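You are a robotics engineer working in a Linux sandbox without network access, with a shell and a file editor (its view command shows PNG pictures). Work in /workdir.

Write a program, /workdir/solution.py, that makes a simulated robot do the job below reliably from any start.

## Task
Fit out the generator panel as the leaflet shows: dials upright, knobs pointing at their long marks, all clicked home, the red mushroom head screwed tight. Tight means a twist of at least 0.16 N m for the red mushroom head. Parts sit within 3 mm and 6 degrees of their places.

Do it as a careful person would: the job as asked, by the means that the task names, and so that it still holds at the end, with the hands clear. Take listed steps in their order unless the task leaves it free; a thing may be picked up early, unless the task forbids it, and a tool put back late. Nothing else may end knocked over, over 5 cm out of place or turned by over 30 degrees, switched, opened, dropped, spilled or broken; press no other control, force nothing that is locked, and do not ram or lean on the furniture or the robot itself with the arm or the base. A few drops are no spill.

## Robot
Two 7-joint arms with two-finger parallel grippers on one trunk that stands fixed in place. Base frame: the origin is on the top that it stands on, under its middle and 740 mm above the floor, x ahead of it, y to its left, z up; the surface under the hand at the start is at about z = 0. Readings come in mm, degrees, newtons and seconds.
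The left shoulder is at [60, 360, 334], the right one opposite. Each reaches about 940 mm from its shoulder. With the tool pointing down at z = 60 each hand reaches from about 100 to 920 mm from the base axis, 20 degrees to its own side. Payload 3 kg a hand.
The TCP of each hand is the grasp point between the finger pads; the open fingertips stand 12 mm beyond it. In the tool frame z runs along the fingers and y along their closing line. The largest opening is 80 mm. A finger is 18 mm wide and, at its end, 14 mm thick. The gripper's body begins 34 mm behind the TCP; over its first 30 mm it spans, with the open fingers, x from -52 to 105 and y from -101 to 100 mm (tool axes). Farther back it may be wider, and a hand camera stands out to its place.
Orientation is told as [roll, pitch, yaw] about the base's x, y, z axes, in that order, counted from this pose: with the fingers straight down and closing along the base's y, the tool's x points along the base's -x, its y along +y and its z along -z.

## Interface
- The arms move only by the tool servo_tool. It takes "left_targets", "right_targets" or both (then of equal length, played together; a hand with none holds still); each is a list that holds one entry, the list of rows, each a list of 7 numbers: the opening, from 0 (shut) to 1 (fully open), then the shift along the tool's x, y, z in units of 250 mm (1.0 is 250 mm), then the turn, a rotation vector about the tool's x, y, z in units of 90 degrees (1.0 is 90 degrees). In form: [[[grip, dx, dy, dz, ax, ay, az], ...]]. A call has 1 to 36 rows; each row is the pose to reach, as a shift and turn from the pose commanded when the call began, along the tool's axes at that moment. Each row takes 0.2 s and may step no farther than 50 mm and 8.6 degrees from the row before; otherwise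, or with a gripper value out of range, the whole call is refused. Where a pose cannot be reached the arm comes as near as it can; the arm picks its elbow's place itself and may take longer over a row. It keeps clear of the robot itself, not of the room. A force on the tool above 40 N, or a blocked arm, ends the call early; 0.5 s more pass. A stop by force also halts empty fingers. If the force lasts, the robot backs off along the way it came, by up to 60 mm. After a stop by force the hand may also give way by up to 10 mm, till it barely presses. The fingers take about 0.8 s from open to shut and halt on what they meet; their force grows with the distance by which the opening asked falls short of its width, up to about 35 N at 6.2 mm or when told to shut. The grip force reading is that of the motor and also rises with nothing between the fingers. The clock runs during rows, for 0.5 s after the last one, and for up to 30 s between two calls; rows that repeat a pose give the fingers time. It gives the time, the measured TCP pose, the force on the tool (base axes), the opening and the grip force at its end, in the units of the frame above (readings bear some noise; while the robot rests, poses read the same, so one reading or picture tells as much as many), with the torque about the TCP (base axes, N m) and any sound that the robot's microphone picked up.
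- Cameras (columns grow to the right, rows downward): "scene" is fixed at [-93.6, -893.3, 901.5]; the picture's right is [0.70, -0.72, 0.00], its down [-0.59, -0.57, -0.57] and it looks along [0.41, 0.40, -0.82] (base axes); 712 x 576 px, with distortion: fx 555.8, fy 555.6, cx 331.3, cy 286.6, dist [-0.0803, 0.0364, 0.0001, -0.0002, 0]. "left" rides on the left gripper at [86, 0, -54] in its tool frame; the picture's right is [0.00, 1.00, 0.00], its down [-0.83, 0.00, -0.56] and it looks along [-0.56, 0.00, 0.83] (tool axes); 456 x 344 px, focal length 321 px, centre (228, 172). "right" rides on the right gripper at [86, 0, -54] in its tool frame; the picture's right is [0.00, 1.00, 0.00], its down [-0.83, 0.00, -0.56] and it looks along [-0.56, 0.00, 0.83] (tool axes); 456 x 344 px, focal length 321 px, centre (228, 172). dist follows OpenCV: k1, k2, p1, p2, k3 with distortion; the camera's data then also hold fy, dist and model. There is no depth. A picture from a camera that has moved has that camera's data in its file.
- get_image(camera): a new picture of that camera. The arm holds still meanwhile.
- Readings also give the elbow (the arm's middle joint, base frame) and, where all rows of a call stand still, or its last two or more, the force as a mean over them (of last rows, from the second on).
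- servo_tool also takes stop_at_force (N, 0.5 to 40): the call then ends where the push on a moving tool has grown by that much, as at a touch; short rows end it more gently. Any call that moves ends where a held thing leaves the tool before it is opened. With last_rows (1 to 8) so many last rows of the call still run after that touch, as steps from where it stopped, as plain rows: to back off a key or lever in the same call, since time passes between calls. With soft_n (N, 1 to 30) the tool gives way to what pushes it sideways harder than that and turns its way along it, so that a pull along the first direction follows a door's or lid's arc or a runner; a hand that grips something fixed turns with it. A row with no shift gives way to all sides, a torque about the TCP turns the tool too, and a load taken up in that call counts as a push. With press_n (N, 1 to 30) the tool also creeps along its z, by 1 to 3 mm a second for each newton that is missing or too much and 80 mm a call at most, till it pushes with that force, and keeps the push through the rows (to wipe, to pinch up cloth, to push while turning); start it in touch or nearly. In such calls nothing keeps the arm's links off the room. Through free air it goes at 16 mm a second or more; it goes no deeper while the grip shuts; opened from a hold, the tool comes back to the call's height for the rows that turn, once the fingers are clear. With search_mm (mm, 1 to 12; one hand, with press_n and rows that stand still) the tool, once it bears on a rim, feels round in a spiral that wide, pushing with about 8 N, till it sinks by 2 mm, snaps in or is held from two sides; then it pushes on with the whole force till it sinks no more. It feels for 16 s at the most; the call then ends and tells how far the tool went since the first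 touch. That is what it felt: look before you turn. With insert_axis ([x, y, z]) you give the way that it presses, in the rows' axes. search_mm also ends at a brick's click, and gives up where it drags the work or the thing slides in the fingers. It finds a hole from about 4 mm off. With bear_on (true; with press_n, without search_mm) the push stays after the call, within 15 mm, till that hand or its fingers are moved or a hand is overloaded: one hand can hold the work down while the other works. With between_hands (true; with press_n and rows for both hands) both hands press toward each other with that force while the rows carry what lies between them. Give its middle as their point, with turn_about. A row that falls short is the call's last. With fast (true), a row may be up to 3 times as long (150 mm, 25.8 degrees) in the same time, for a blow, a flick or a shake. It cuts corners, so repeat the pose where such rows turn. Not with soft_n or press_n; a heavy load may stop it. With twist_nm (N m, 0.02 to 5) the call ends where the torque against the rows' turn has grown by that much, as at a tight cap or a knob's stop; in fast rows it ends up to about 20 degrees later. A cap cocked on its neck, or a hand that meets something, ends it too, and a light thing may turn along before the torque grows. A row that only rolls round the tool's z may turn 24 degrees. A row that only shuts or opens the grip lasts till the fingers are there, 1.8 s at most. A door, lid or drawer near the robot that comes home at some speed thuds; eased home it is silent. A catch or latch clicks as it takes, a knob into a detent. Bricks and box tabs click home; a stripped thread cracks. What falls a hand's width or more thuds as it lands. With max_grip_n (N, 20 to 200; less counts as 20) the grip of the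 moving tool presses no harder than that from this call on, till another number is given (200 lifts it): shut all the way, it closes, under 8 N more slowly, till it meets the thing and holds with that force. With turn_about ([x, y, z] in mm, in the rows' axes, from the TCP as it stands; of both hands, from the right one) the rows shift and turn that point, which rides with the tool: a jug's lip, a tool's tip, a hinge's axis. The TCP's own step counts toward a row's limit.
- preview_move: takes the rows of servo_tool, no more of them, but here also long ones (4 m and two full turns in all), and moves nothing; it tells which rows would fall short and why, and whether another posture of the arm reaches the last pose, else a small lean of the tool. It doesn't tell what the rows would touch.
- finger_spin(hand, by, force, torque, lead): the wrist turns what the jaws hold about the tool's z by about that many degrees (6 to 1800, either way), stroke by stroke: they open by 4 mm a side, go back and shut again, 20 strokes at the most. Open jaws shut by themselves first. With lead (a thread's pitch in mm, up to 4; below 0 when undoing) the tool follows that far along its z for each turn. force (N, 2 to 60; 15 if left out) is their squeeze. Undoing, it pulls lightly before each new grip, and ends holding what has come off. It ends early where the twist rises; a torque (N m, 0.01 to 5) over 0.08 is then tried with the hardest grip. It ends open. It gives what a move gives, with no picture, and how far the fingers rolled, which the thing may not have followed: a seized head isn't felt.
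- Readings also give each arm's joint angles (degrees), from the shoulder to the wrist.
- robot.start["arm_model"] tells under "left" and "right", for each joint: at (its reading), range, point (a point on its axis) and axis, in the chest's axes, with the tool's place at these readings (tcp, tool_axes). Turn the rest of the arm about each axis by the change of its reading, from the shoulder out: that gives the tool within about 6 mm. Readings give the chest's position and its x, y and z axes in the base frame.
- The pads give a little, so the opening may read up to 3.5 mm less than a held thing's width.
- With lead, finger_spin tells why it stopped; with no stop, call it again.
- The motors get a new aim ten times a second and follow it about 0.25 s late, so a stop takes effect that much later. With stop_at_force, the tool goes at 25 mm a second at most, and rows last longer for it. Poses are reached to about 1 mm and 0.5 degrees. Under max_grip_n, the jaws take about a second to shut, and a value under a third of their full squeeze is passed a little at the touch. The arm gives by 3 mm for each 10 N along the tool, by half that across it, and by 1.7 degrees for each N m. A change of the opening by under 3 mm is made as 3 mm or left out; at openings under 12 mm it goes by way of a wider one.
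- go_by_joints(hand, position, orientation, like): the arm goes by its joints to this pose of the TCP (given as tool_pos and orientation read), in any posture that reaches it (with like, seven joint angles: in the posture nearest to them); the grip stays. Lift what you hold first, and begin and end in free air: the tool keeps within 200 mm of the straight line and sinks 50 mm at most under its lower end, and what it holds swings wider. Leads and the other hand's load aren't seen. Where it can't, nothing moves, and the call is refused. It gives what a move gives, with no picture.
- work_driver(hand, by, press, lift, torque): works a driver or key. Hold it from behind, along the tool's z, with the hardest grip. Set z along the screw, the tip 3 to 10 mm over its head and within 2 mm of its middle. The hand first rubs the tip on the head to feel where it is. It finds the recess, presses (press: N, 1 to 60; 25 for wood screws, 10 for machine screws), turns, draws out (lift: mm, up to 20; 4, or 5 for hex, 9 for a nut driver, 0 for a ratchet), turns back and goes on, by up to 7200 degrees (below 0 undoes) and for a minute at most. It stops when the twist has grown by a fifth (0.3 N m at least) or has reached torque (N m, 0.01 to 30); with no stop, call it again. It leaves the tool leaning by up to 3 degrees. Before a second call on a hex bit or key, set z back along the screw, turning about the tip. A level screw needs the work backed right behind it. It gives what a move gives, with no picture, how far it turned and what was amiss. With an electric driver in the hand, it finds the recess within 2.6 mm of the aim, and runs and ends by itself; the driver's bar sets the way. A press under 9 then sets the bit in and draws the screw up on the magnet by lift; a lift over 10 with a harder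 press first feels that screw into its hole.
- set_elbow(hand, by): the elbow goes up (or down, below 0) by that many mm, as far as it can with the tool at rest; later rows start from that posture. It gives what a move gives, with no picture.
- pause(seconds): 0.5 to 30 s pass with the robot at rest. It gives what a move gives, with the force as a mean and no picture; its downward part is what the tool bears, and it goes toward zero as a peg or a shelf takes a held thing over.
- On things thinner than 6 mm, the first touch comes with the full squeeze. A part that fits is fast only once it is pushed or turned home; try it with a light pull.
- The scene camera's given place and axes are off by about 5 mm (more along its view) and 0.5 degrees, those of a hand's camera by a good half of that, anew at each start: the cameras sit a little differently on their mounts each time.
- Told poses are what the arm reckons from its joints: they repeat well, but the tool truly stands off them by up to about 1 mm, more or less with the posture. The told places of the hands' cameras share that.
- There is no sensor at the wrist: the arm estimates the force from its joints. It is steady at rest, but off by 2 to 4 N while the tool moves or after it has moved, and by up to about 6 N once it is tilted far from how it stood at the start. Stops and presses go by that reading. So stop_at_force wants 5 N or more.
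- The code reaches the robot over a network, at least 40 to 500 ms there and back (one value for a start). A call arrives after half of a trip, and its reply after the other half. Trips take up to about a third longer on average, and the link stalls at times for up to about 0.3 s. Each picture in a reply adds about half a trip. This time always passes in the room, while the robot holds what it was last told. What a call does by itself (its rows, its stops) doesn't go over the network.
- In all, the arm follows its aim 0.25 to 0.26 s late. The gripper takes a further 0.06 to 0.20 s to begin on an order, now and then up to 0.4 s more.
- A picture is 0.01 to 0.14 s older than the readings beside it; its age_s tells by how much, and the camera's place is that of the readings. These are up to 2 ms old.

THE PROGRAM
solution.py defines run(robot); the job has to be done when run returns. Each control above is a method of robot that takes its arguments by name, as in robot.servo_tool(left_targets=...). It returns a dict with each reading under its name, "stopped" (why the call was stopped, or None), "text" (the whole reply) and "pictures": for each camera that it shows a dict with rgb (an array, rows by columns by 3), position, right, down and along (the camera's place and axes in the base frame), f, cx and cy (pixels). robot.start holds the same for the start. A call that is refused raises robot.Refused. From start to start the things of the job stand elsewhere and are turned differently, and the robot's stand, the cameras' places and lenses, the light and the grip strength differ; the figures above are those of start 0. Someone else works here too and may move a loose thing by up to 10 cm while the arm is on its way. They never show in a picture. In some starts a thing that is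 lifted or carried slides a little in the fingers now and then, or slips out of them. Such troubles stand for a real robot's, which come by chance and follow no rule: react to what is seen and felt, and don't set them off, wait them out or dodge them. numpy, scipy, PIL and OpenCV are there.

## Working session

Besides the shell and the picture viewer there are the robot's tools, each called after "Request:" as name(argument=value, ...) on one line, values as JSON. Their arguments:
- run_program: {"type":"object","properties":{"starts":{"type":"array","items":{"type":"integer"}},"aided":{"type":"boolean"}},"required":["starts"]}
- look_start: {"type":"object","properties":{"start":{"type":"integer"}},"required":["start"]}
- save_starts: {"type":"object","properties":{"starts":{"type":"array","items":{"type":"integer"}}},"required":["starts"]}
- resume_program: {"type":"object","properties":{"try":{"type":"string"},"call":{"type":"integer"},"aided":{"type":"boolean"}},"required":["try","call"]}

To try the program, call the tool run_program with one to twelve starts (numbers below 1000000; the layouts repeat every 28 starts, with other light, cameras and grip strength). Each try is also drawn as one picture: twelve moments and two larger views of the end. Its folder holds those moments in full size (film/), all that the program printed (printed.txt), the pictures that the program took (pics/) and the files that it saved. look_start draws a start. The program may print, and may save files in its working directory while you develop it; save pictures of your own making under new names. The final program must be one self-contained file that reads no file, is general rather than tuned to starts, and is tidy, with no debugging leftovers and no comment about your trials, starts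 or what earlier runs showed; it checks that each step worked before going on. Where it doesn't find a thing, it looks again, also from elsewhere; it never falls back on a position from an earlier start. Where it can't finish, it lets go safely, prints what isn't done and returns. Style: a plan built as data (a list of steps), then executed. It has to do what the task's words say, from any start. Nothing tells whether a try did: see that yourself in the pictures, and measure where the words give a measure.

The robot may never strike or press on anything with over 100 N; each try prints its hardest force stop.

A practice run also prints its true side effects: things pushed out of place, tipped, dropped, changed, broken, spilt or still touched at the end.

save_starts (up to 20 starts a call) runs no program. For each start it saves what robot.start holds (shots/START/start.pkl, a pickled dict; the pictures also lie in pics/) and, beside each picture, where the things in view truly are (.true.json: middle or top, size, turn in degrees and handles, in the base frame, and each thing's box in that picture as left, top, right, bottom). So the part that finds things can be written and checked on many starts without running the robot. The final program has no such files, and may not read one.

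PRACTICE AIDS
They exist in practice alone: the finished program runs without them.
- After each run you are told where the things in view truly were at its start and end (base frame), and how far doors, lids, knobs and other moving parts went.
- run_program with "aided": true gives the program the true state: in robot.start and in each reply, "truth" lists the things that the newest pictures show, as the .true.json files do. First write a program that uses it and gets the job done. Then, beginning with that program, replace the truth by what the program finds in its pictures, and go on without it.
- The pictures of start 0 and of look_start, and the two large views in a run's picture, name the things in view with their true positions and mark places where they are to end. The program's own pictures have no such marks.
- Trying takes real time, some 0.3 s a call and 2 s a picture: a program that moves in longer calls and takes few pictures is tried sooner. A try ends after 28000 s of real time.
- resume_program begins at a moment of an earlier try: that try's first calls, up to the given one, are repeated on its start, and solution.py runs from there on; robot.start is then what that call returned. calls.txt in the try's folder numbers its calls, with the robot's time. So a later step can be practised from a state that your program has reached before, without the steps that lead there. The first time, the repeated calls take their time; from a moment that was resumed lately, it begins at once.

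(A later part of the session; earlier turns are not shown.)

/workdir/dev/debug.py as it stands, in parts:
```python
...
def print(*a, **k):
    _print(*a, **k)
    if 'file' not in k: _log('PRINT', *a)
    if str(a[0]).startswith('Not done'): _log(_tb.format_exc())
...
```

Request:
resume_program(try="033_start152", call=40)

```text
start 152: the program ran to its end; ended at 89 s after 0 calls; force stops 0; side effects: none; picture: runs/034_start152/film.png
truly, at the start (base frame, mm): yellow stop collar middle [460.0, -227.0, 5.0], turned -96.0 degrees; black panel meter middle [166.0, -263.0, 21.0], turned -86.0 degrees; grey panel meter middle [452.0, -147.0, 21.0], turned -104.0 degrees; white panel meter middle [350.0, -153.0, 21.0], turned -115.0 degrees; white pilot lamp middle [490.0, -675.0, 19.0], turned -125.0 degrees; yellow pilot lamp middle [250.0, -654.0, 19.0], turned -116.0 degrees; green pilot lamp middle [203.0, -719.0, 19.0], turned -105.0 degrees; blue pilot lamp middle [346.0, -717.0, 19.0], turned -102.0 degrees; red pilot lamp middle [289.0, -722.0, 19.0], turned -91.0 degrees; square green pushbutton middle [361.0, -653.0, 19.0], turned -85.0 degrees; square red pushbutton middle [484.0, -748.0, 19.0], turned -89.0 degrees; square black pushbutton middle [188.0, -660.0, 19.0], turned -104.0 degrees; black pointer knob middle [307.0, -225.0, 10.0], turned -124.0 degrees; blue pointer knob middle [177.0, -341.0, 10.0], turned -84.0 degrees; red mushroom head middle [369.0, -228.0, 13.0], turned -80.0 degrees; swab tube middle [433.0, 180.0, 40.0], turned -90.0 degrees
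truly, at the end (base frame, mm): yellow stop collar middle [460.0, -227.0, 5.0], turned -96.0 degrees; black panel meter middle [222.0, -222.0, 21.0], turned -87.0 degrees; grey panel meter middle [452.0, -147.0, 21.0], turned -104.0 degrees; white panel meter middle [350.0, -153.0, 21.0], turned -115.0 degrees; white pilot lamp middle [490.0, -675.0, 19.0], turned -125.0 degrees; yellow pilot lamp middle [250.0, -654.0, 19.0], turned -116.0 degrees; green pilot lamp middle [203.0, -719.0, 19.0], turned -105.0 degrees; blue pilot lamp middle [346.0, -717.0, 19.0], turned -102.0 degrees; red pilot lamp middle [289.0, -722.0, 19.0], turned -91.0 degrees; square green pushbutton middle [361.0, -653.0, 19.0], turned -85.0 degrees; square red pushbutton middle [484.0, -748.0, 19.0], turned -89.0 degrees; square black pushbutton middle [188.0, -660.0, 19.0], turned -104.0 degrees; black pointer knob middle [307.0, -225.0, 10.0], turned -124.0 degrees; blue pointer knob middle [177.0, -341.0, 10.0], turned -84.0 degrees; red mushroom head middle [369.0, -228.0, 13.0], turned -80.0 degrees; teal caddy middle [333.0, 25.0, 14.0], turned -90.0 degrees
stopped: None
t: 88.8
left_tool_pos: [164.4, -261.8, 47.1]
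left_orientation: [-0.2, -25.4, -175.3]
left_contact_force: [-2.0, 0.4, -0.7]
left_ft_torque: [-0.19, 0.04, -0.05]
left_gripper_width: 56.0
left_gripper_force: 0.1
left_joint angles: [73.5, 41.5, 2.5, 102.2, 33.2, 46.3, -125.3]
left_elbow: [134.0, 99.1, 515.8]
right_tool_pos: [305.5, -271.0, 760.3]
right_orientation: [0.1, 0.0, 19.7]
right_contact_force: [1.4, -1.5, -0.9]
right_ft_torque: [0.02, 0.24, -0.01]
right_gripper_width: 80.0
right_gripper_force: 0.0
right_joint angles: [19.2, -26.0, 0.3, 75.2, 0.3, 130.7, -0.1]
right_elbow: [-1.0, -381.0, 654.2]
left joints allow a turn about the tool's z of: [0.0, -70.0]
chest position: [0.1, -0.0, 333.9]
chest axes: [[1.0, 0.0, 0.0], [0.0, 1.0, 0.0], [0.0, 0.0, 1.0]]
```

Request:
resume_program(try="033_start152", call=93)

```text
start 152: the program ran to its end; ended at 232 s after 0 calls; force stops 0; side effects: gp meter white is still touched; picture: runs/035_start152/film.png
truly, at the start (base frame, mm): yellow stop collar middle [460.0, -227.0, 5.0], turned -96.0 degrees; black panel meter middle [166.0, -263.0, 21.0], turned -86.0 degrees; grey panel meter middle [452.0, -147.0, 21.0], turned -104.0 degrees; white panel meter middle [350.0, -153.0, 21.0], turned -115.0 degrees; white pilot lamp middle [490.0, -675.0, 19.0], turned -125.0 degrees; yellow pilot lamp middle [250.0, -654.0, 19.0], turned -116.0 degrees; green pilot lamp middle [203.0, -719.0, 19.0], turned -105.0 degrees; blue pilot lamp middle [346.0, -717.0, 19.0], turned -102.0 degrees; red pilot lamp middle [289.0, -722.0, 19.0], turned -91.0 degrees; square green pushbutton middle [361.0, -653.0, 19.0], turned -85.0 degrees; square red pushbutton middle [484.0, -748.0, 19.0], turned -89.0 degrees; square black pushbutton middle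 [188.0, -660.0, 19.0], turned -104.0 degrees; black pointer knob middle [307.0, -225.0, 10.0], turned -124.0 degrees; blue pointer knob middle [177.0, -341.0, 10.0], turned -84.0 degrees; red mushroom head middle [369.0, -228.0, 13.0], turned -80.0 degrees; swab tube middle [433.0, 180.0, 40.0], turned -90.0 degrees
truly, at the end (base frame, mm): yellow stop collar middle [460.0, -227.0, 5.0], turned -96.0 degrees; black panel meter middle [390.0, -342.0, 41.0], turned -90.0 degrees; grey panel meter middle [390.0, -416.0, 41.0], turned -90.0 degrees; white panel meter middle [202.0, -295.0, 27.0], turned -100.0 degrees; white pilot lamp middle [490.0, -675.0, 19.0], turned -125.0 degrees; yellow pilot lamp middle [250.0, -654.0, 19.0], turned -116.0 degrees; green pilot lamp middle [203.0, -719.0, 19.0], turned -105.0 degrees; blue pilot lamp middle [346.0, -717.0, 19.0], turned -102.0 degrees; red pilot lamp middle [289.0, -722.0, 19.0], turned -91.0 degrees; square green pushbutton middle [361.0, -653.0, 19.0], turned -85.0 degrees; square red pushbutton middle [484.0, -748.0, 19.0], turned -89.0 degrees; square black pushbutton middle [188.0, -660.0, 19.0], turned -104.0 degrees; black pointer knob middle [307.0, -225.0, 10.0], turned -124.0 degrees; blue pointer knob middle [190.0, -258.0, 10.0], turned -81.0 degrees; red mushroom head middle [369.0, -228.0, 13.0], turned -80.0 degrees; teal caddy middle [333.0, 25.0, 14.0], turned -90.0 degrees
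stopped: None
t: 231.8
left_tool_pos: [212.6, -296.6, 54.6]
left_orientation: [-0.1, -24.6, 170.4]
left_contact_force: [-1.1, -0.8, -1.5]
left_ft_torque: [-0.03, 0.32, -0.11]
left_gripper_width: 47.2
left_gripper_force: 29.7
left_joint angles: [64.1, 50.5, 10.1, 84.2, 16.1, 58.9, -128.2]
left_elbow: [176.0, 88.1, 472.8]
right_tool_pos: [304.7, -271.1, 760.2]
right_orientation: [0.0, 0.1, 20.2]
right_contact_force: [0.2, -0.4, 0.0]
right_ft_torque: [0.01, -0.03, -0.05]
right_gripper_width: 56.4
right_gripper_force: 0.0
right_joint angles: [18.9, -26.0, 0.6, 75.2, 0.3, 130.9, -0.6]
right_elbow: [-1.0, -380.0, 654.2]
left joints allow a turn about the tool's z of: [20.0, -80.0]
chest position: [0.1, -0.0, 333.9]
chest axes: [[1.0, 0.0, 0.0], [0.0, 1.0, 0.0], [0.0, 0.0, 1.0]]
```

```bash
cd /workdir; sed -n 140,379p runs/033_start152/calls.txt | awk '{d=$2-p; p=$2; printf "%s:%.1f:%s ", $1, d, substr($4,1,4)}'; echo; grep -n "def sweep" -A60 dev/final_solution.py | head -150
```

```text
140:330.6:go_b 141:1.5:serv 142:0.2:prev 143:0.2:get_ 144:4.0:serv 145:1.6:serv 146:2.6:serv 147:2.8:go_b 148:1.1:serv 149:0.2:prev 150:2.3:serv 151:0.2:get_ 152:1.2:serv 153:3.5:serv 154:2.3:serv 155:0.9:serv 156:2.3:serv 157:2.4:serv 158:7.4:serv 159:2.1:serv 160:0.9:serv 161:1.6:serv 162:64.5:fing 163:25.7:fing 164:14.7:fing 165:12.9:fing 166:1.9:serv 167:3.8:go_b 168:1.3:serv 169:0.2:prev 170:0.2:get_ 171:3.8:serv 172:1.3:serv 173:2.3:serv 174:2.6:go_b 175:1.3:serv 176:0.2:prev 177:1.7:serv 178:0.2:get_ 179:1.2:serv 180:4.9:serv 181:3.5:serv 182:1.6:serv 183:2.1:serv 184:4.1:go_b 185:1.3:serv 186:0.2:prev 187:0.2:get_ 188:3.6:serv 189:1.1:serv 190:2.3:serv 191:2.5:go_b 192:1.1:serv 193:0.2:prev 194:1.8:serv 195:0.2:get_ 196:1.2:serv 197:1.1:serv 198:4.7:serv 199:3.5:serv 200:1.6:serv 201:2.0:serv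 202:4.4:go_b 203:1.3:serv 204:0.2:prev 205:0.2:get_ 206:3.7:serv 207:1.1:serv 208:2.2:serv 209:2.2:go_b 210:1.1:serv 211:0.2:prev 212:1.7:serv 213:0.2:get_ 214:1.2:serv 215:4.9:serv 216:4.0:serv 217:1.1:serv 218:2.2:serv 219:3.5:go_b 220:1.4:serv 221:0.2:prev 222:0.2:get_ 223:3.5:serv 224:1.3:serv 225:2.3:serv 226:2.0:go_b 227:1.1:serv 228:0.1:prev 229:1.9:serv 230:0.2:get_ 231:1.2:serv 232:4.9:serv 233:3.3:serv 234:1.5:serv 235:2.1:serv 236:3.9:go_b 237:2.0:serv 238:0.2:prev 239:0.2:get_ 240:3.8:serv 241:1.3:serv 242:2.3:serv 243:1.5:go_b 244:1.1:serv 245:0.2:prev 246:1.7:serv 247:0.2:get_ 248:1.2:serv 249:5.1:serv 250:3.5:serv 251:1.1:serv 252:2.1:serv 253:1.9:go_b 254:1.3:serv 255:0.2:prev 256:0.2:get_ 257:3.4:serv 258:1.1:serv 259:2.3:serv 260:2.5:go_b 261:1.1:serv 262:0.2:prev 263:1.7:serv 264:0.2:get_ 265:1.2:serv 266:4.9:serv 267:3.2:serv 268:1.0:serv 269:2.1:serv 270:3.2:go_b 271:1.3:serv 272:0.2:prev 273:0.2:get_ 274:3.6:serv 275:1.3:serv 276:2.3:serv 277:2.9:go_b 278:1.1:serv 279:0.2:prev 280:1.7:serv 281:0.2:get_ 282:1.2:serv 283:5.1:serv 284:3.0:serv 285:1.5:serv 286:2.1:serv 287:3.0:go_b 288:1.3:serv 289:0.2:prev 290:0.2:get_ 291:3.4:serv 292:1.1:serv 293:2.3:serv 294:2.6:go_b 295:1.1:serv 296:0.2:prev 297:2.0:serv 298:0.1:get_ 299:1.3:serv 300:4.9:serv 301:2.9:serv 302:1.6:serv 303:2.2:serv 304:10.1:go_b 305:4.5:go_b 306:2.3:serv 307:0.1:prev 308:0.2:get_ 309:3.7:serv 310:1.5:serv 311:2.5:serv 312:3.5:go_b 313:0.2:get_ 314:1.9:serv 315:0.2:prev 316:2.7:serv 317:3.0:serv 318:1.5:serv 319:2.5:serv 320:5.0:go_b 321:3.0:go_b 322:1.5:serv 323:0.2:prev 324:0.2:get_ 325:3.4:serv 326:1.4:serv 327:2.5:serv 328:2.9:go_b 329:1.1:serv 330:0.2:prev 331:2.3:serv 332:0.2:get_ 333:1.3:serv 334:1.1:serv 335:3.0:serv 336:3.3:serv 337:1.6:serv 338:1.9:serv 339:8.8:go_b 340:1.9:go_b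 341:3.9:go_b 342:6.7:go_b 343:0.9:go_b 344:2.3:go_b 345:1.5:serv 346:0.1:prev 347:0.2:get_ 348:3.6:serv 349:1.3:serv 350:2.5:serv 351:2.8:go_b 352:0.2:get_ 353:1.6:serv 354:0.2:prev 355:2.7:serv 356:3.0:serv 357:1.2:serv 358:2.5:serv 359:5.1:go_b 360:3.0:go_b 361:1.5:serv 362:0.2:prev 363:0.2:get_ 364:3.4:serv 365:1.1:serv 366:2.5:serv 367:3.1:go_b 368:1.1:serv 369:0.2:prev 370:2.3:serv 371:0.2:get_ 372:1.2:serv 373:3.3:serv 374:3.7:serv 375:1.6:serv 376:1.9:serv 377:1.7:serv 378:2.2:go_b 379:0.2:get_ 
1800:def sweep(scene, arm, part, way):
1801-    go_above(scene, arm, way[-1])
1802-    part.lost = True
1803-    try:
1804-        with arm.aiming_at(way[2]):
1805-            arm.arrive(way[0])
1806-            arm.arrive(way[1], step=8, stop_at_force=10)
1807-            arm.arrive(way[2], step=4, stop_at_force=8)
1808-            arm.arrive(way[-1], step=4, stop_at_force=10)
1809-    except Trouble:
1810-        arm.move(arm.pose.at_height(way[0].p[2]), way[0], step=10)
1811-        raise
1812-    part.pose = part.pose.shifted(0.9 * (way[-1].p - way[2].p))
1813-
1814-
1815-def make_room(scene, part):
1816-    """For a part that no hand gets at: takes up a neighbour that is in the way, or else pushes the part out."""
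1817-    others = [other for other in scene.loose() if other is not part and other.pose is not None]
1818-    for other in others:
1819-        if np.linalg.norm(other.spot - part.spot) < 130 and choose_grasp(scene, part, ignoring=[other]).arm:
1820-            grasp = choose_grasp(scene, other, direct=False)
1821-            if grasp.arm:
1822-                return pick(scene, other, grasp)
1823-    for broom in others:
1824-        if broom.kind is METER and not broom.tilt:
1825-            grasp, way = plan_sweep(scene, part, broom)
1826-            if grasp.arm:
1827-                pick(scene, broom, grasp)
1828-                return sweep(scene, grasp.arm, part, way)
1829-    part.lost = not part.stayed
1830-    raise (Trouble if part.lost else GiveUp)(f'no hand can get at the {part.name}')
1831-
1832-
1833-# ---------------------------------------------------------------- the steps
1834-
1835-def persist(scene, part, attempt):
1836-    """Makes attempts at a part, each from whatever state the last one has left, till one says that it is done."""
1837-    for _ in range(14):
1838-        try:
1839-            empty_hands(scene)
1840-            for other in scene.loose():
1841-                if other.lost and other is not part:
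1842-                    with suppress(GiveUp):
1843-                        locate(scene, other)
1844-            if part.lost or part.pose is None:
1845-                locate(scene, part)
1846-            if attempt(scene, part):
1847-                return
1848-        except Trouble as trouble:
1849-            print(f'{part.name}: {trouble}')
1850-    raise GiveUp('too many attempts have failed')
1851-
1852-
1853-def empty_hands(scene):
1854-    for arm in scene.arms:
1855-        if arm.part:
1856-            set_down(scene, arm)
1857-
1858-
1859-def try_to_fit(scene, part):
1860-    grasp = choose_grasp(scene, part)
```

Request:
resume_program(try="033_start152", call=166)

```text
start 152: the program ran to its end; ended at 486 s after 0 calls; force stops 1, the hardest at 45 N; side effects: none; picture: runs/036_start152/film.png
truly, at the start (base frame, mm): yellow stop collar middle [460.0, -227.0, 5.0], turned -96.0 degrees; black panel meter middle [166.0, -263.0, 21.0], turned -86.0 degrees; grey panel meter middle [452.0, -147.0, 21.0], turned -104.0 degrees; white panel meter middle [350.0, -153.0, 21.0], turned -115.0 degrees; white pilot lamp middle [490.0, -675.0, 19.0], turned -125.0 degrees; yellow pilot lamp middle [250.0, -654.0, 19.0], turned -116.0 degrees; green pilot lamp middle [203.0, -719.0, 19.0], turned -105.0 degrees; blue pilot lamp middle [346.0, -717.0, 19.0], turned -102.0 degrees; red pilot lamp middle [289.0, -722.0, 19.0], turned -91.0 degrees; square green pushbutton middle [361.0, -653.0, 19.0], turned -85.0 degrees; square red pushbutton middle [484.0, -748.0, 19.0], turned -89.0 degrees; square black pushbutton middle [188.0, -660.0, 19.0], turned -104.0 degrees; black pointer knob middle [307.0, -225.0, 10.0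], turned -124.0 degrees; blue pointer knob middle [177.0, -341.0, 10.0], turned -84.0 degrees; red mushroom head middle [369.0, -228.0, 13.0], turned -80.0 degrees; swab tube middle [433.0, 180.0, 40.0], turned -90.0 degrees
truly, at the end (base frame, mm): yellow stop collar middle [390.0, -563.0, 55.0], turned -156.0 degrees; black panel meter middle [390.0, -342.0, 41.0], turned -90.0 degrees; white panel meter middle [390.0, -490.0, 41.0], turned -90.0 degrees; white pilot lamp middle [490.0, -675.0, 19.0], turned -125.0 degrees; yellow pilot lamp middle [250.0, -654.0, 19.0], turned -116.0 degrees; green pilot lamp middle [203.0, -719.0, 19.0], turned -105.0 degrees; blue pilot lamp middle [346.0, -717.0, 19.0], turned -102.0 degrees; red pilot lamp middle [289.0, -722.0, 19.0], turned -91.0 degrees; square green pushbutton middle [361.0, -653.0, 19.0], turned -85.0 degrees; square red pushbutton middle [484.0, -748.0, 19.0], turned -89.0 degrees; square black pushbutton middle [188.0, -660.0, 19.0], turned -104.0 degrees; black pointer knob middle [307.0, -225.0, 10.0], turned -124.0 degrees; blue pointer knob middle [190.0, -258.0, 10.0], turned -81.0 degrees; red mushroom head middle [390.0, -562.0, 78.0], turned 160.0 degrees; leaflet middle [620.0, -377.0, 133.0], turned -88.0 degrees
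stopped: None
t: 486.2
left_tool_pos: [380.1, 559.7, 560.1]
left_orientation: [0.0, 0.0, 30.1]
left_contact_force: [-0.3, -0.3, -1.6]
left_ft_torque: [-0.12, 0.22, -0.03]
left_gripper_width: 56.4
left_gripper_force: 0.1
left_joint angles: [-29.7, -29.8, -1.6, 114.4, -0.8, 95.3, -1.0]
left_elbow: [-15.0, 320.1, 648.8]
right_tool_pos: [389.9, -563.5, 160.4]
right_orientation: [0.9, -0.2, -58.7]
right_contact_force: [-0.1, -0.9, -1.5]
right_ft_torque: [0.0, 0.12, 0.08]
right_gripper_width: 60.0
right_gripper_force: 0.0
right_joint angles: [-13.3, -8.9, -19.6, 158.6, -4.5, 29.3, 29.9]
right_elbow: [80.0, -393.0, 658.2]
right joints allow a turn about the tool's z of: [90.0, -280.0]
chest position: [0.1, -0.0, 333.9]
chest axes: [[1.0, 0.0, 0.0], [0.0, 1.0, 0.0], [0.0, 0.0, 1.0]]
stops so far: 1, the hardest at 45 N
```

```bash
cd /workdir; grep -n "def press_home\|def seat\|def push_home\|def screw\|def insert\|def mount\|stop_at_force\|press_n" dev/final_solution.py
```

```text
1274:def mounting_costs(scene, ground, part):
1558:            arm.arrive(tool.shifted(UP * height), step=5, rest=1, stop_at_force=10)
1579:        arm.arrive(tool, step=5, rest=1, stop_at_force=8)
1619:    arm.move(tool.shifted(-3 * UP), step=1.5, stop_at_force=6)
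1672:    return arm.move(tool.shifted(UP * height), step=step, stop_at_force=force)
1677:    return arm.move(arm.pose, rest=3, press_n=force, search_mm=2.5, insert_axis=(-UP @ tool.R).tolist())
1712:        arm.roll(FIRST_TURN, press_n=6)
1714:        if arm.move(arm.pose.shifted(5 * UP), step=0.7, stop_at_force=7)['stopped']:
1719:def screw_on(arm, tool):
1735:def mount(scene, arm):
1806:            arm.arrive(way[1], step=8, stop_at_force=10)
1807:            arm.arrive(way[2], step=4, stop_at_force=8)
1808:            arm.arrive(way[-1], step=4, stop_at_force=10)
```

Request:
resume_program(try="033_start152", call=151)

```text
start 152: the program ran to its end; ended at 348 s after 0 calls; force stops 0; side effects: gp mushroom is still touched; picture: runs/037_start152/film.png
truly, at the start (base frame, mm): yellow stop collar middle [460.0, -227.0, 5.0], turned -96.0 degrees; black panel meter middle [166.0, -263.0, 21.0], turned -86.0 degrees; grey panel meter middle [452.0, -147.0, 21.0], turned -104.0 degrees; white panel meter middle [350.0, -153.0, 21.0], turned -115.0 degrees; white pilot lamp middle [490.0, -675.0, 19.0], turned -125.0 degrees; yellow pilot lamp middle [250.0, -654.0, 19.0], turned -116.0 degrees; green pilot lamp middle [203.0, -719.0, 19.0], turned -105.0 degrees; blue pilot lamp middle [346.0, -717.0, 19.0], turned -102.0 degrees; red pilot lamp middle [289.0, -722.0, 19.0], turned -91.0 degrees; square green pushbutton middle [361.0, -653.0, 19.0], turned -85.0 degrees; square red pushbutton middle [484.0, -748.0, 19.0], turned -89.0 degrees; square black pushbutton middle [188.0, -660.0, 19.0], turned -104.0 degrees; black pointer knob middle [307.0, -225.0, 10.0], turned -124.0 degrees; blue pointer knob middle [177.0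, -341.0, 10.0], turned -84.0 degrees; red mushroom head middle [369.0, -228.0, 13.0], turned -80.0 degrees; swab tube middle [433.0, 180.0, 40.0], turned -90.0 degrees
truly, at the end (base frame, mm): yellow stop collar middle [390.0, -563.0, 55.0], turned -156.0 degrees; black panel meter middle [390.0, -342.0, 41.0], turned -90.0 degrees; grey panel meter middle [390.0, -416.0, 41.0], turned -90.0 degrees; white panel meter middle [390.0, -490.0, 41.0], turned -90.0 degrees; white pilot lamp middle [490.0, -675.0, 19.0], turned -125.0 degrees; yellow pilot lamp middle [250.0, -654.0, 19.0], turned -116.0 degrees; green pilot lamp middle [203.0, -719.0, 19.0], turned -105.0 degrees; blue pilot lamp middle [346.0, -717.0, 19.0], turned -102.0 degrees; red pilot lamp middle [289.0, -722.0, 19.0], turned -91.0 degrees; square green pushbutton middle [361.0, -653.0, 19.0], turned -85.0 degrees; square red pushbutton middle [484.0, -748.0, 19.0], turned -89.0 degrees; square black pushbutton middle [188.0, -660.0, 19.0], turned -104.0 degrees; black pointer knob middle [307.0, -225.0, 10.0], turned -124.0 degrees; blue pointer knob middle [190.0, -258.0, 10.0], turned -81.0 degrees; red mushroom head middle [392.0, -563.0, 99.0], turned -147.0 degrees; leaflet middle [620.0, -377.0, 133.0], turned -88.0 degrees
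stopped: None
taken
```

```bash
cd /workdir; sed -n 1665,1775p dev/final_solution.py
```

```text
def short_of(arm, tool):
    return arm.pose.p[2] - tool.p[2]


def press(arm, tool, height, step, force):
    """Moves straight down to so far over a pose, or until the push has grown by `force`."""
    return arm.move(tool.shifted(UP * height), step=step, stop_at_force=force)


def feel_in(arm, tool, force):
    """Feels round for the opening from the rim that the load has caught on."""
    return arm.move(arm.pose, rest=3, press_n=force, search_mm=2.5, insert_axis=(-UP @ tool.R).tolist())


def clicked(replies):
    sounds = re.findall(r'snap|pop', ' '.join(reply['text'] for reply in replies))
    return sounds[-1:] == ['snap']


def click_home(arm, tool):
    caught = (arm.part.kind.entry - arm.part.kind.home) * 0.65
    replies = [press(arm, tool, 3, 1.5, 12)]
    if short_of(arm, tool) > caught and not clicked(replies):
        replies.append(feel_in(arm, tool, 12))
        tool = arm.pose.at_height(tool.p[2])
        if short_of(arm, tool) > caught and not clicked(replies):
            return False
    for force in (22, 30):
        if not clicked(replies):
            replies.append(press(arm, tool, -10, 0.7, force))
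        if not clicked(replies):
            arm.move(arm.pose.shifted(3 * UP))
    return clicked(replies)


def lay_on(arm, tool):
    press(arm, tool, -2, 1.5, 8)
    return short_of(arm, tool) < 10


def start_thread(arm, tool):
    """Turns the load on to the stud's thread, and tries with a light pull that it has taken."""
    for by_feel in (False, True):
        press(arm, tool, 0, 1.0, 7)
        if by_feel:
            feel_in(arm, tool, 7)
        arm.roll(FIRST_TURN, press_n=6)
        arm.move(arm.pose.shifted(arm.force * [0.15, 0.15, 0]))
        if arm.move(arm.pose.shifted(5 * UP), step=0.7, stop_at_force=7)['stopped']:
            return True
    return False


def screw_on(arm, tool):
    if not start_thread(arm, tool):
        return False
    for _ in range(6):
        reply = arm.spin(by=1500, lead=1.25, force=20, torque=0.4)
        tight = 'torque' in (reply['stopped'] or '')
        if tight and abs(reply['fingers rolled']) <= 3:
            break
    if not tight:
        arm.set_opening(0)
    return tight


FASTENINGS = {'click': click_home, 'loose': lay_on, 'thread': screw_on}


def mount(scene, arm):
    """Fits the load to the panel; gives False if it cannot get there in this grasp."""
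    part = arm.part
    kind, home = part.kind, scene.home(part)
    poses = [home * Pose.upright(0, 0, 0, yaw) for yaw in alike(kind)]
    if kind.fastening == 'thread':
        poses = [pose for pose in poses if arm.room_to_roll(pose * arm.held.inverse()) > FIRST_TURN + 20]
    pose = cheapest_pose(scene, arm, poses)
    if pose is None:
        return False
    spin, tool = home.inverse() * pose, pose * arm.held.inverse()
    go_above(scene, arm, tool)
    come_down(arm, tool, kind.entry - kind.home + STANDOFF)
    for _ in range(3):
        tool = line_up(scene, arm, spin)
        if FASTENINGS[kind.fastening](arm, tool):
            part.mounted = True
            let_go(arm, pose)
            return True
        over = tool.shifted(UP * (kind.entry - kind.home + STANDOFF))
        arm.move(arm.pose.at_height(over.p[2]), over, step=4)
    return False


# ---------------------------------------------------------------- making room

SWEEP = 100.0


def broom_ways(ground, part, broom):
    """The rows of poses through which a meter, held just off the table, can push a part along with its flat side."""
    back = part.kind.size * 0.7 + broom.kind.size / 2 + 4
    footprint, load = part.pose(corners_of(part.shape) * [0.6, 0.6, 1]) * [1, 1, 0], skin(broom.shape)
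    for yaw, aside in product(range(0, 360, 10), range(-14, 15, 7)):
        frame = Pose.upright(*part.spot[:2], 7, yaw)
        track = np.vstack([footprint + frame.R[:, 1] * along for along in np.linspace(10, SWEEP, 10)])
        poses = [frame * Pose.upright(aside, along - back) for along in np.linspace(0, SWEEP, 4)]
        if ground.gap(track, 1).min() == 0 and min(ground.gap(pose(load), 1).min() for pose in poses) > 2:
            yield [pose.shifted(UP * part.kind.height) for pose in poses[::-3]] + poses, abs(aside) / 5
```

Request:
resume_program(try="033_start152", call=158)

```text
start 152: the program ran to its end; ended at 363 s after 0 calls; force stops 0; side effects: gp mushroom is still touched; picture: runs/038_start152/film.png
truly, at the start (base frame, mm): yellow stop collar middle [460.0, -227.0, 5.0], turned -96.0 degrees; black panel meter middle [166.0, -263.0, 21.0], turned -86.0 degrees; grey panel meter middle [452.0, -147.0, 21.0], turned -104.0 degrees; white panel meter middle [350.0, -153.0, 21.0], turned -115.0 degrees; white pilot lamp middle [490.0, -675.0, 19.0], turned -125.0 degrees; yellow pilot lamp middle [250.0, -654.0, 19.0], turned -116.0 degrees; green pilot lamp middle [203.0, -719.0, 19.0], turned -105.0 degrees; blue pilot lamp middle [346.0, -717.0, 19.0], turned -102.0 degrees; red pilot lamp middle [289.0, -722.0, 19.0], turned -91.0 degrees; square green pushbutton middle [361.0, -653.0, 19.0], turned -85.0 degrees; square red pushbutton middle [484.0, -748.0, 19.0], turned -89.0 degrees; square black pushbutton middle [188.0, -660.0, 19.0], turned -104.0 degrees; black pointer knob middle [307.0, -225.0, 10.0], turned -124.0 degrees; blue pointer knob middle [177.0, -341.0, 10.0], turned -84.0 degrees;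 red mushroom head middle [369.0, -228.0, 13.0], turned -80.0 degrees; swab tube middle [433.0, 180.0, 40.0], turned -90.0 degrees
truly, at the end (base frame, mm): yellow stop collar middle [390.0, -563.0, 55.0], turned -156.0 degrees; black panel meter middle [390.0, -342.0, 41.0], turned -90.0 degrees; white panel meter middle [390.0, -490.0, 41.0], turned -90.0 degrees; white pilot lamp middle [490.0, -675.0, 19.0], turned -125.0 degrees; yellow pilot lamp middle [250.0, -654.0, 19.0], turned -116.0 degrees; green pilot lamp middle [203.0, -719.0, 19.0], turned -105.0 degrees; blue pilot lamp middle [346.0, -717.0, 19.0], turned -102.0 degrees; red pilot lamp middle [289.0, -722.0, 19.0], turned -91.0 degrees; square green pushbutton middle [361.0, -653.0, 19.0], turned -85.0 degrees; square red pushbutton middle [484.0, -748.0, 19.0], turned -89.0 degrees; square black pushbutton middle [188.0, -660.0, 19.0], turned -104.0 degrees; black pointer knob middle [307.0, -225.0, 10.0], turned -124.0 degrees; blue pointer knob middle [190.0, -258.0, 10.0], turned -81.0 degrees; red mushroom head middle [390.0, -562.0, 82.0], turned 111.0 degrees; leaflet middle [620.0, -377.0, 133.0], turned -88.0 degrees
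stopped: stopped in row 4 (right hand): it sank and bears again, or is held from two sides; the commanded pose is now the measured one
t: 362.9
left_tool_pos: [380.1, 559.8, 560.1]
left_orientation: [0.0, 0.0, 30.1]
left_contact_force: [-0.3, -0.4, -0.7]
left_mean force: [-0.35, -0.48, -0.72]
left_ft_torque: [-0.04, 0.2, -0.04]
left_gripper_width: 56.4
left_gripper_force: 0.1
left_joint angles: [-29.7, -29.8, -1.6, 114.4, -0.7, 95.3, -1.0]
left_elbow: [-14.9, 320.0, 649.0]
right_tool_pos: [390.3, -561.4, 90.4]
right_orientation: [-0.2, 0.0, -109.8]
right_contact_force: [1.2, -1.7, 0.1]
right_mean force: [-0.36, -0.71, 6.66]
right_ft_torque: [0.04, 0.29, 0.06]
right_gripper_width: 38.4
right_gripper_force: 30.1
right_joint angles: [-18.9, 5.1, -11.7, 158.2, 3.3, 17.1, 76.1]
right_elbow: [158.0, -411.2, 642.0]
right joints allow a turn about the tool's z of: [40.0, -290.0]
the right tool went since the first touch: [0.0, 0.0, 0.0]
chest position: [0.1, -0.0, 333.9]
chest axes: [[1.0, 0.0, 0.0], [0.0, 1.0, 0.0], [0.0, 0.0,
```

Request:
resume_program(try="033_start152", call=161)

```text
start 152: the program ran to its end; ended at 367 s after 0 calls; force stops 1, the hardest at 45 N; side effects: gp mushroom is still touched; picture: runs/039_start152/film.png
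truly, at the start (base frame, mm): yellow stop collar middle [460.0, -227.0, 5.0], turned -96.0 degrees; black panel meter middle [166.0, -263.0, 21.0], turned -86.0 degrees; grey panel meter middle [452.0, -147.0, 21.0], turned -104.0 degrees; white panel meter middle [350.0, -153.0, 21.0], turned -115.0 degrees; white pilot lamp middle [490.0, -675.0, 19.0], turned -125.0 degrees; yellow pilot lamp middle [250.0, -654.0, 19.0], turned -116.0 degrees; green pilot lamp middle [203.0, -719.0, 19.0], turned -105.0 degrees; blue pilot lamp middle [346.0, -717.0, 19.0], turned -102.0 degrees; red pilot lamp middle [289.0, -722.0, 19.0], turned -91.0 degrees; square green pushbutton middle [361.0, -653.0, 19.0], turned -85.0 degrees; square red pushbutton middle [484.0, -748.0, 19.0], turned -89.0 degrees; square black pushbutton middle [188.0, -660.0, 19.0], turned -104.0 degrees; black pointer knob middle [307.0, -225.0, 10.0], turned -124.0 degrees; blue pointer knob middle [177.0, -341.0, 10.0], turned -84.0 degrees; red mushroom head middle [369.0, -228.0, 13.0], turned -80.0 degrees; swab tube middle [433.0, 180.0, 40.0], turned -90.0 degrees
truly, at the end (base frame, mm): yellow stop collar middle [390.0, -563.0, 55.0], turned -156.0 degrees; black panel meter middle [390.0, -342.0, 41.0], turned -90.0 degrees; grey panel meter middle [390.0, -416.0, 41.0], turned -90.0 degrees; white panel meter middle [390.0, -490.0, 41.0], turned -90.0 degrees; white pilot lamp middle [490.0, -675.0, 19.0], turned -125.0 degrees; yellow pilot lamp middle [250.0, -654.0, 19.0], turned -116.0 degrees; green pilot lamp middle [203.0, -719.0, 19.0], turned -105.0 degrees; blue pilot lamp middle [346.0, -717.0, 19.0], turned -102.0 degrees; red pilot lamp middle [289.0, -722.0, 19.0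], turned -91.0 degrees; square green pushbutton middle [361.0, -653.0, 19.0], turned -85.0 degrees; square red pushbutton middle [484.0, -748.0, 19.0], turned -89.0 degrees; square black pushbutton middle [188.0, -660.0, 19.0], turned -104.0 degrees; black pointer knob middle [307.0, -225.0, 10.0], turned -124.0 degrees; blue pointer knob middle [190.0, -258.0, 10.0], turned -81.0 degrees; red mushroom head middle [390.0, -562.0, 81.0], turned 66.0 degrees; leaflet middle [620.0, -377.0, 133.0], turned -88.0 degrees
stopped: stopped in row 5 (right hand): the force on the tool changed by as much as was asked; the commanded pose now lies on the row's line, as far along as the tool got
t: 367.1
left_tool_pos: [380.1, 559.7, 560.1]
left_orientation: [0.0, 0.0, 30.1]
left_contact_force: [-0.5, 0.0, -1.1]
left_ft_torque: [-0.16, 0.23, 0.01]
left_gripper_width: 56.4
left_gripper_force: 0.1
left_joint angles: [-29.7, -29.8, -1.6, 114.4, -0.7, 95.3, -1.0]
left_elbow: [-15.0, 320.1, 648.8]
right_tool_pos: [387.0, -563.1, 88.5]
right_orientation: [-1.6, 0.5, -163.7]
right_contact_force: [0.9, 0.1, 0.7]
right_ft_torque: [-0.09, 0.32, -0.09]
right_gripper_width: 38.8
right_gripper_force: 30.1
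right_joint angles: [4.1, 6.5, -33.1, 157.7, 16.3, 18.3, 119.2]
right_elbow: [167.0, -397.0, 640.2]
right joints allow a turn about the tool's z of: [0.0, -340.0]
chest position: [0.1, -0.0, 333.9]
chest axes: [[1.0, 0.0, 0.0], [0.0, 1.0, 0.0], [0.0, 0.0, 1.0]]
stops so far: 1, the hardest at 45 N
stopped in row 5 (right hand): the force on the tool changed by as much as was asked; the comm
```

Request:
resume_program(try="033_start152", call=159)

```text
start 152: the program ran to its end; ended at 365 s after 0 calls; force stops 1, the hardest at 45 N; side effects: gp mushroom is still touched; picture: runs/040_start152/film.png
truly, at the start (base frame, mm): yellow stop collar middle [460.0, -227.0, 5.0], turned -96.0 degrees; black panel meter middle [166.0, -263.0, 21.0], turned -86.0 degrees; grey panel meter middle [452.0, -147.0, 21.0], turned -104.0 degrees; white panel meter middle [350.0, -153.0, 21.0], turned -115.0 degrees; white pilot lamp middle [490.0, -675.0, 19.0], turned -125.0 degrees; yellow pilot lamp middle [250.0, -654.0, 19.0], turned -116.0 degrees; green pilot lamp middle [203.0, -719.0, 19.0], turned -105.0 degrees; blue pilot lamp middle [346.0, -717.0, 19.0], turned -102.0 degrees; red pilot lamp middle [289.0, -722.0, 19.0], turned -91.0 degrees; square green pushbutton middle [361.0, -653.0, 19.0], turned -85.0 degrees; square red pushbutton middle [484.0, -748.0, 19.0], turned -89.0 degrees; square black pushbutton middle [188.0, -660.0, 19.0], turned -104.0 degrees; black pointer knob middle [307.0, -225.0, 10.0], turned -124.0 degrees; blue pointer knob middle [177.0, -341.0, 10.0], turned -84.0 degrees; red mushroom head middle [369.0, -228.0, 13.0], turned -80.0 degrees; swab tube middle [433.0, 180.0, 40.0], turned -90.0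 degrees
truly, at the end (base frame, mm): yellow stop collar middle [390.0, -563.0, 55.0], turned -156.0 degrees; black panel meter middle [390.0, -342.0, 41.0], turned -90.0 degrees; grey panel meter middle [390.0, -416.0, 41.0], turned -90.0 degrees; white panel meter middle [390.0, -490.0, 41.0], turned -90.0 degrees; white pilot lamp middle [490.0, -675.0, 19.0], turned -125.0 degrees; yellow pilot lamp middle [250.0, -654.0, 19.0], turned -116.0 degrees; green pilot lamp middle [203.0, -719.0, 19.0], turned -105.0 degrees; blue pilot lamp middle [346.0, -717.0, 19.0], turned -102.0 degrees; red pilot lamp middle [289.0, -722.0, 19.0], turned -91.0 degrees; square green pushbutton middle [361.0, -653.0, 19.0], turned -85.0 degrees; square red pushbutton middle [484.0, -748.0, 19.0], turned -89.0 degrees; square black pushbutton middle [188.0, -660.0, 19.0], turned -104.0 degrees; black pointer knob middle [307.0, -225.0, 10.0], turned -124.0 degrees; blue pointer knob middle [190.0, -258.0, 10.0], turned -81.0 degrees; red mushroom head middle [390.0, -562.0, 81.0], turned 66.0 degrees; leaflet middle [620.0, -377.0, 133.0], turned -88.0 degrees
stopped: stopped in row 5 (right hand): the force on the tool passed its limit at 45 N (the readings are from after the stop); the commanded pose is now the measured one
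t: 364.6
left_tool_pos: [380.2, 559.6, 560.2]
left_orientation: [0.0, 0.0, 30.1]
left_contact_force: [-0.6, 0.0, -1.1]
left_ft_torque: [-0.15, 0.19, 0.0]
left_gripper_width: 56.4
left_gripper_force: 0.1
left_joint angles: [-29.7, -29.8, -1.6, 114.4, -0.7, 95.3, -1.0]
left_elbow: [-15.0, 320.1, 648.8]
right_tool_pos: [387.0, -563.1, 88.5]
right_orientation: [-1.6, 0.5, -163.7]
right_contact_force: [2.1, 0.8, 0.4]
right_ft_torque: [-0.11, 0.3, -0.09]
right_gripper_width: 38.8
right_gripper_force: 30.1
right_joint angles: [1.5, 6.3, -30.7, 157.8, 15.3, 18.2, 120.0]
right_elbow: [166.0, -399.0, 640.2]
right joints allow a turn about the tool's z of: [0.0, -340.0]
chest position: [0.1, -0.0, 333.9]
chest axes: [[1.0, -0.0001, 0.0], [0.0001, 1.0, 0.0], [0.0, 0.0, 1.0]]
stops so far: 1, the hardest at 45 N
stopped in row 5 (right hand): the force on the tool passed its limit at 45 N (the readin
```

```bash
cd /workdir; grep -n "FIRST_TURN" dev/final_solution.py; grep -n "def roll" -A14 dev/final_solution.py; grep -n "def room_to_roll" -A10 dev/final_solution.py; grep -n "    def move" -A32 dev/final_solution.py; grep -n "    def spin" -A14 dev/final_solution.py
cat > solution.py <<'E'
def run(robot):
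    s = robot.start
    print("stopped:", s.get("stopped"))
    print("\n".join(l for l in s["text"].split("\n") if l.startswith(("right", "heard", "the right"))))
E
```

```text
1626:FIRST_TURN = 120.0       # by which a thread is started before the fingers first let go
1712:        arm.roll(FIRST_TURN, press_n=6)
1741:        poses = [pose for pose in poses if arm.room_to_roll(pose * arm.held.inverse()) > FIRST_TURN + 20]
1001:    def roll(self, degrees, **options):
1002-        """Turns the tool about its own axis."""
1003-        angles = np.linspace(0, degrees, int(np.ceil(abs(degrees) / 18)) + 1)[1:].tolist()
1004-        return self.play([[self.asked / FULL_OPENING, 0, 0, 0, 0, 0, angle / 90] for angle in angles], **options)
1005-
1006-    def spin(self, **options):
1007-        """Turns the load stroke by stroke, which leaves the fingers open."""
1008-        self.asked = self.span + PLAY
1009-        reply = self.call('finger_spin', hand=self.side, **options)
1010-        self.asked = self.opening
1011-        return reply
1012-
1013-    def off(self, pose):
1014-        """How far the tool is from a pose, in mm and degrees."""
1015-        return np.linalg.norm(self.pose.p - pose.p), angle_of(self.pose.R.T @ pose.R)
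1053:    def room_to_roll(self, pose):
1054-        return self.chain.high[6] - self.chain.inverse(pose.p[None], pose.R[None])[0][0, 6]
1055-
1056-    def swing(self, *poses):
1057-        """Goes through poses by the joints, which keeps the arm in the postures that were planned."""
1058-        for pose in poses:
1059-            orientation = Rotation.from_matrix(pose.R @ TOOL_DOWN).as_euler('xyz', degrees=True)
1060-            reply = self.call('go_by_joints', hand=self.side, position=pose.p.tolist(),
1061-                              orientation=orientation.tolist(), like=self.joints_for(pose).tolist())
1062-            distance, angle = self.off(pose)
1063-            if reply['stopped'] or distance > 6 or angle > 4:
997:    def move(self, *poses, step=25.0, rest=0, **options):
998-        rows = self.rows(poses, step)
999-        return self.play(rows + rows[-1:] * rest, **options)
1000-
1001-    def roll(self, degrees, **options):
1002-        """Turns the tool about its own axis."""
1003-        angles = np.linspace(0, degrees, int(np.ceil(abs(degrees) / 18)) + 1)[1:].tolist()
1004-        return self.play([[self.asked / FULL_OPENING, 0, 0, 0, 0, 0, angle / 90] for angle in angles], **options)
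1005-
1006-    def spin(self, **options):
1007-        """Turns the load stroke by stroke, which leaves the fingers open."""
1008-        self.asked = self.span + PLAY
1009-        reply = self.call('finger_spin', hand=self.side, **options)
1010-        self.asked = self.opening
1011-        return reply
1012-
1013-    def off(self, pose):
1014-        """How far the tool is from a pose, in mm and degrees."""
1015-        return np.linalg.norm(self.pose.p - pose.p), angle_of(self.pose.R.T @ pose.R)
1016-
1017-    def arrive(self, pose, **options):
1018-        """Moves through what should be free air."""
1019-        reply = self.move(pose, **options)
1020-        distance, angle = self.off(pose)
1021-        if reply['stopped'] or distance > 4 or angle > 3:
1022-            raise Trouble(f'the {self.side} hand stopped {distance:.0f} mm short: {reply["stopped"]}')
1023-
1024-    def can_reach(self, pose):
1025-        reply = self.call('preview_move', **{self.side + '_targets': [self.rows([pose], 25)]})
1026-        return 'every row is in reach' in reply['text']
1027-
1028-    def costs(self, ground, poses, opening, from_above=True):
1029-        """What each of these tool poses costs: dear near one where the arm has failed, barred where it has twice."""
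1006:    def spin(self, **options):
1007-        """Turns the load stroke by stroke, which leaves the fingers open."""
1008-        self.asked = self.span + PLAY
1009-        reply = self.call('finger_spin', hand=self.side, **options)
1010-        self.asked = self.opening
1011-        return reply
1012-
1013-    def off(self, pose):
1014-        """How far the tool is from a pose, in mm and degrees."""
1015-        return np.linalg.norm(self.pose.p - pose.p), angle_of(self.pose.R.T @ pose.R)
1016-
1017-    def arrive(self, pose, **options):
1018-        """Moves through what should be free air."""
1019-        reply = self.move(pose, **options)
1020-        distance, angle = self.off(pose)
```

Request:
resume_program(try="033_start152", call=156)

```text
start 152: the program ran to its end; ended at 357 s after 0 calls; force stops 0; side effects: gp mushroom is still touched; picture: runs/041_start152/film.png
truly, at the start (base frame, mm): yellow stop collar middle [460.0, -227.0, 5.0], turned -96.0 degrees; black panel meter middle [166.0, -263.0, 21.0], turned -86.0 degrees; grey panel meter middle [452.0, -147.0, 21.0], turned -104.0 degrees; white panel meter middle [350.0, -153.0, 21.0], turned -115.0 degrees; white pilot lamp middle [490.0, -675.0, 19.0], turned -125.0 degrees; yellow pilot lamp middle [250.0, -654.0, 19.0], turned -116.0 degrees; green pilot lamp middle [203.0, -719.0, 19.0], turned -105.0 degrees; blue pilot lamp middle [346.0, -717.0, 19.0], turned -102.0 degrees; red pilot lamp middle [289.0, -722.0, 19.0], turned -91.0 degrees; square green pushbutton middle [361.0, -653.0, 19.0], turned -85.0 degrees; square red pushbutton middle [484.0, -748.0, 19.0], turned -89.0 degrees; square black pushbutton middle [188.0, -660.0, 19.0],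 turned -104.0 degrees; black pointer knob middle [307.0, -225.0, 10.0], turned -124.0 degrees; blue pointer knob middle [177.0, -341.0, 10.0], turned -84.0 degrees; red mushroom head middle [369.0, -228.0, 13.0], turned -80.0 degrees; swab tube middle [433.0, 180.0, 40.0], turned -90.0 degrees
truly, at the end (base frame, mm): yellow stop collar middle [390.0, -563.0, 55.0], turned -156.0 degrees; black panel meter middle [390.0, -342.0, 41.0], turned -90.0 degrees; white panel meter middle [390.0, -490.0, 41.0], turned -90.0 degrees; white pilot lamp middle [490.0, -675.0, 19.0], turned -125.0 degrees; yellow pilot lamp middle [250.0, -654.0, 19.0], turned -116.0 degrees; green pilot lamp middle [203.0, -719.0, 19.0], turned -105.0 degrees; blue pilot lamp middle [346.0, -717.0, 19.0], turned -102.0 degrees; red pilot lamp middle [289.0, -722.0, 19.0], turned -91.0 degrees; square green pushbutton middle [361.0, -653.0, 19.0], turned -85.0 degrees; square red pushbutton middle [484.0, -748.0, 19.0], turned -89.0 degrees; square black pushbutton middle [188.0, -660.0, 19.0], turned -104.0 degrees; black pointer knob middle [307.0, -225.0, 10.0], turned -124.0 degrees; blue pointer knob middle [190.0, -258.0, 10.0], turned -81.0 degrees; red mushroom head middle [390.0, -562.0, 82.0], turned 93.0 degrees; leaflet middle [620.0, -377.0, 133.0], turned -88.0 degrees
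stopped: stopped in row 7 (right hand): the force on the tool changed by as much as was asked; the commanded pose now lies on the row's line, as far along as the tool got
right_tool_pos: [390.6, -561.6, 90.4]
right_orientation: [-0.3, 0.0, -127.7]
right_contact_force: [0.8, 3.1, 1.3]
right_ft_torque: [-0.21, 0.16, -0.04]
right_gripper_width: 38.4
right_gripper_force: 30.1
right_joint angles: [-17.4, 5.2, -13.1, 158.1, 4.0, 17.2, 93.5]
right_elbow: [158.0, -410.0, 641.2]
right joints allow a turn about the tool's z of: [30.0, -310.0]
```

```bash
cd /workdir; cp dev/final_solution.py solution.py; md5sum solution.py
for d in runs/030_* runs/032_* runs/033_*; do awk -v d=$d '{dt=$2-p; p=$2} $4=="get_image"{s=""} $4=="servo_tool"{s=s sprintf(" %.1f",dt)} $4=="finger_spin" && !seen {print d, s; seen=1}' $d/calls.txt; done; grep -n "def start_thread" -A14 src/*.py; cat build.sh; cat dev/ed.py
```

```text
99ed5fdc1723d023878c7d0f0a253941  solution.py
runs/030_start113  1.0 4.2 2.1 0.8 1.8
runs/030_start114  1.5 4.4 2.4 1.1 2.3
runs/030_start115  1.4 3.9 2.3 1.0 2.1
runs/030_start116  1.0 4.1 2.0 0.8 2.0
runs/030_start117  1.1 3.9 2.1 0.8 1.9
runs/030_start118  1.5 4.3 2.3 1.0 2.1
runs/030_start119  1.5 3.5 2.4 1.1 2.4
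runs/030_start120  1.2 3.3 2.1 0.9 1.8
runs/030_start121  1.5 3.7 2.3 1.0 1.9
runs/030_start122  1.1 4.1 2.1 0.8 1.7
runs/030_start123  1.3 4.1 2.1 1.0 2.1
runs/030_start124  1.0 4.0 2.1 0.8 2.2
runs/032_start125  1.4 4.3 2.3 1.0 2.1
runs/032_start126  1.2 1.0 3.6 2.2 0.9 1.9
runs/032_start127  1.3 1.1 3.7 2.2 0.9 2.0
runs/032_start128  1.4 3.9 2.4 1.0 2.3
runs/032_start129  1.1 3.6 2.1 0.9 1.9
runs/032_start130  1.1 2.9 2.1 0.8 2.3
runs/032_start131  1.1 4.0 2.2 0.8 1.9
runs/032_start132  1.6 4.6 2.5 1.1 2.4
runs/032_start133  1.0 3.7 2.1 0.7 2.2
runs/032_start134  1.1 4.0 2.3 0.8 1.5
runs/032_start135  1.4 3.7 2.5 1.1 2.3
runs/032_start136  1.0 3.6 2.1 0.8 2.0
runs/033_start137  1.3 4.1 2.2 0.9 2.2
runs/033_start138  1.3 4.0 2.2 1.0 2.3
runs/033_start139  1.8 4.2 2.4 1.3 2.3
runs/033_start140  1.4 4.4 2.3 1.0 2.2
runs/033_start141  1.3 4.1 2.3 1.0 2.4
runs/033_start144  1.4 1.2 3.7 2.3 0.9 1.9
runs/033_start151  1.1 4.0 2.1 0.8 2.0
runs/033_start152  1.2 3.5 2.3 0.9 2.3 2.4 7.4 2.1 0.9 1.6
runs/033_start156  1.2 4.1 2.1 1.0 2.2
runs/033_start157  1.0 4.0 2.0 0.8 1.9
runs/033_start161  1.3 4.1 2.2 0.9 2.1
runs/033_start162  1.6 4.4 2.4 1.2 2.4
src/70_handle.py:165:def start_thread(arm, tool):
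src/70_handle.py-166-    """Turns the load on to the stud's thread, and tries with a light pull that it has taken."""
src/70_handle.py-167-    for by_feel in (False, True):
src/70_handle.py-168-        press(arm, tool, 0, 1.0, 7)
src/70_handle.py-169-        if by_feel:
src/70_handle.py-170-            feel_in(arm, tool, 7)
src/70_handle.py-171-        arm.roll(FIRST_TURN, press_n=6)
src/70_handle.py-172-        arm.move(arm.pose.shifted(arm.force * [0.15, 0.15, 0]))
src/70_handle.py-173-        if arm.move(arm.pose.shifted(5 * UP), step=0.7, stop_at_force=7)['stopped']:
src/70_handle.py-174-            return True
src/70_handle.py-175-    return False
src/70_handle.py-176-
src/70_handle.py-177-
src/70_handle.py-178-def screw_on(arm, tool):
src/70_handle.py-179-    if not start_thread(arm, tool):
#!/bin/bash
# ./build.sh -> clean solution.py ; ./build.sh d -> with debug wrapper ; always refreshes dev/sol.py
cd /workdir; cat src/*.py > dev/sol.py
if [ "$1" = d ]; then cat src/*.py dev/debug.py $2 > solution.py; else cat src/*.py > solution.py; fi
python -m pyflakes dev/sol.py 2>/dev/null; python -c "import ast;ast.parse(open('solution.py').read())"
def sub(f,a,b):
    f='/workdir/src/'+f if not f.startswith('/') else f
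    s=open(f).read();assert s.count(a)==1,(f,a,s.count(a));open(f,'w').write(s.replace(a,b))
def between(f,a,b,new):
    f='/workdir/src/'+f if not f.startswith('/') else f
    s=open(f).read();assert s.count(a)==1,(f,a,s.count(a));i=s.index(a);j=s.index(b,i+1) if b else len(s);open(f,'w').write(s[:i]+new+s[j:])
```

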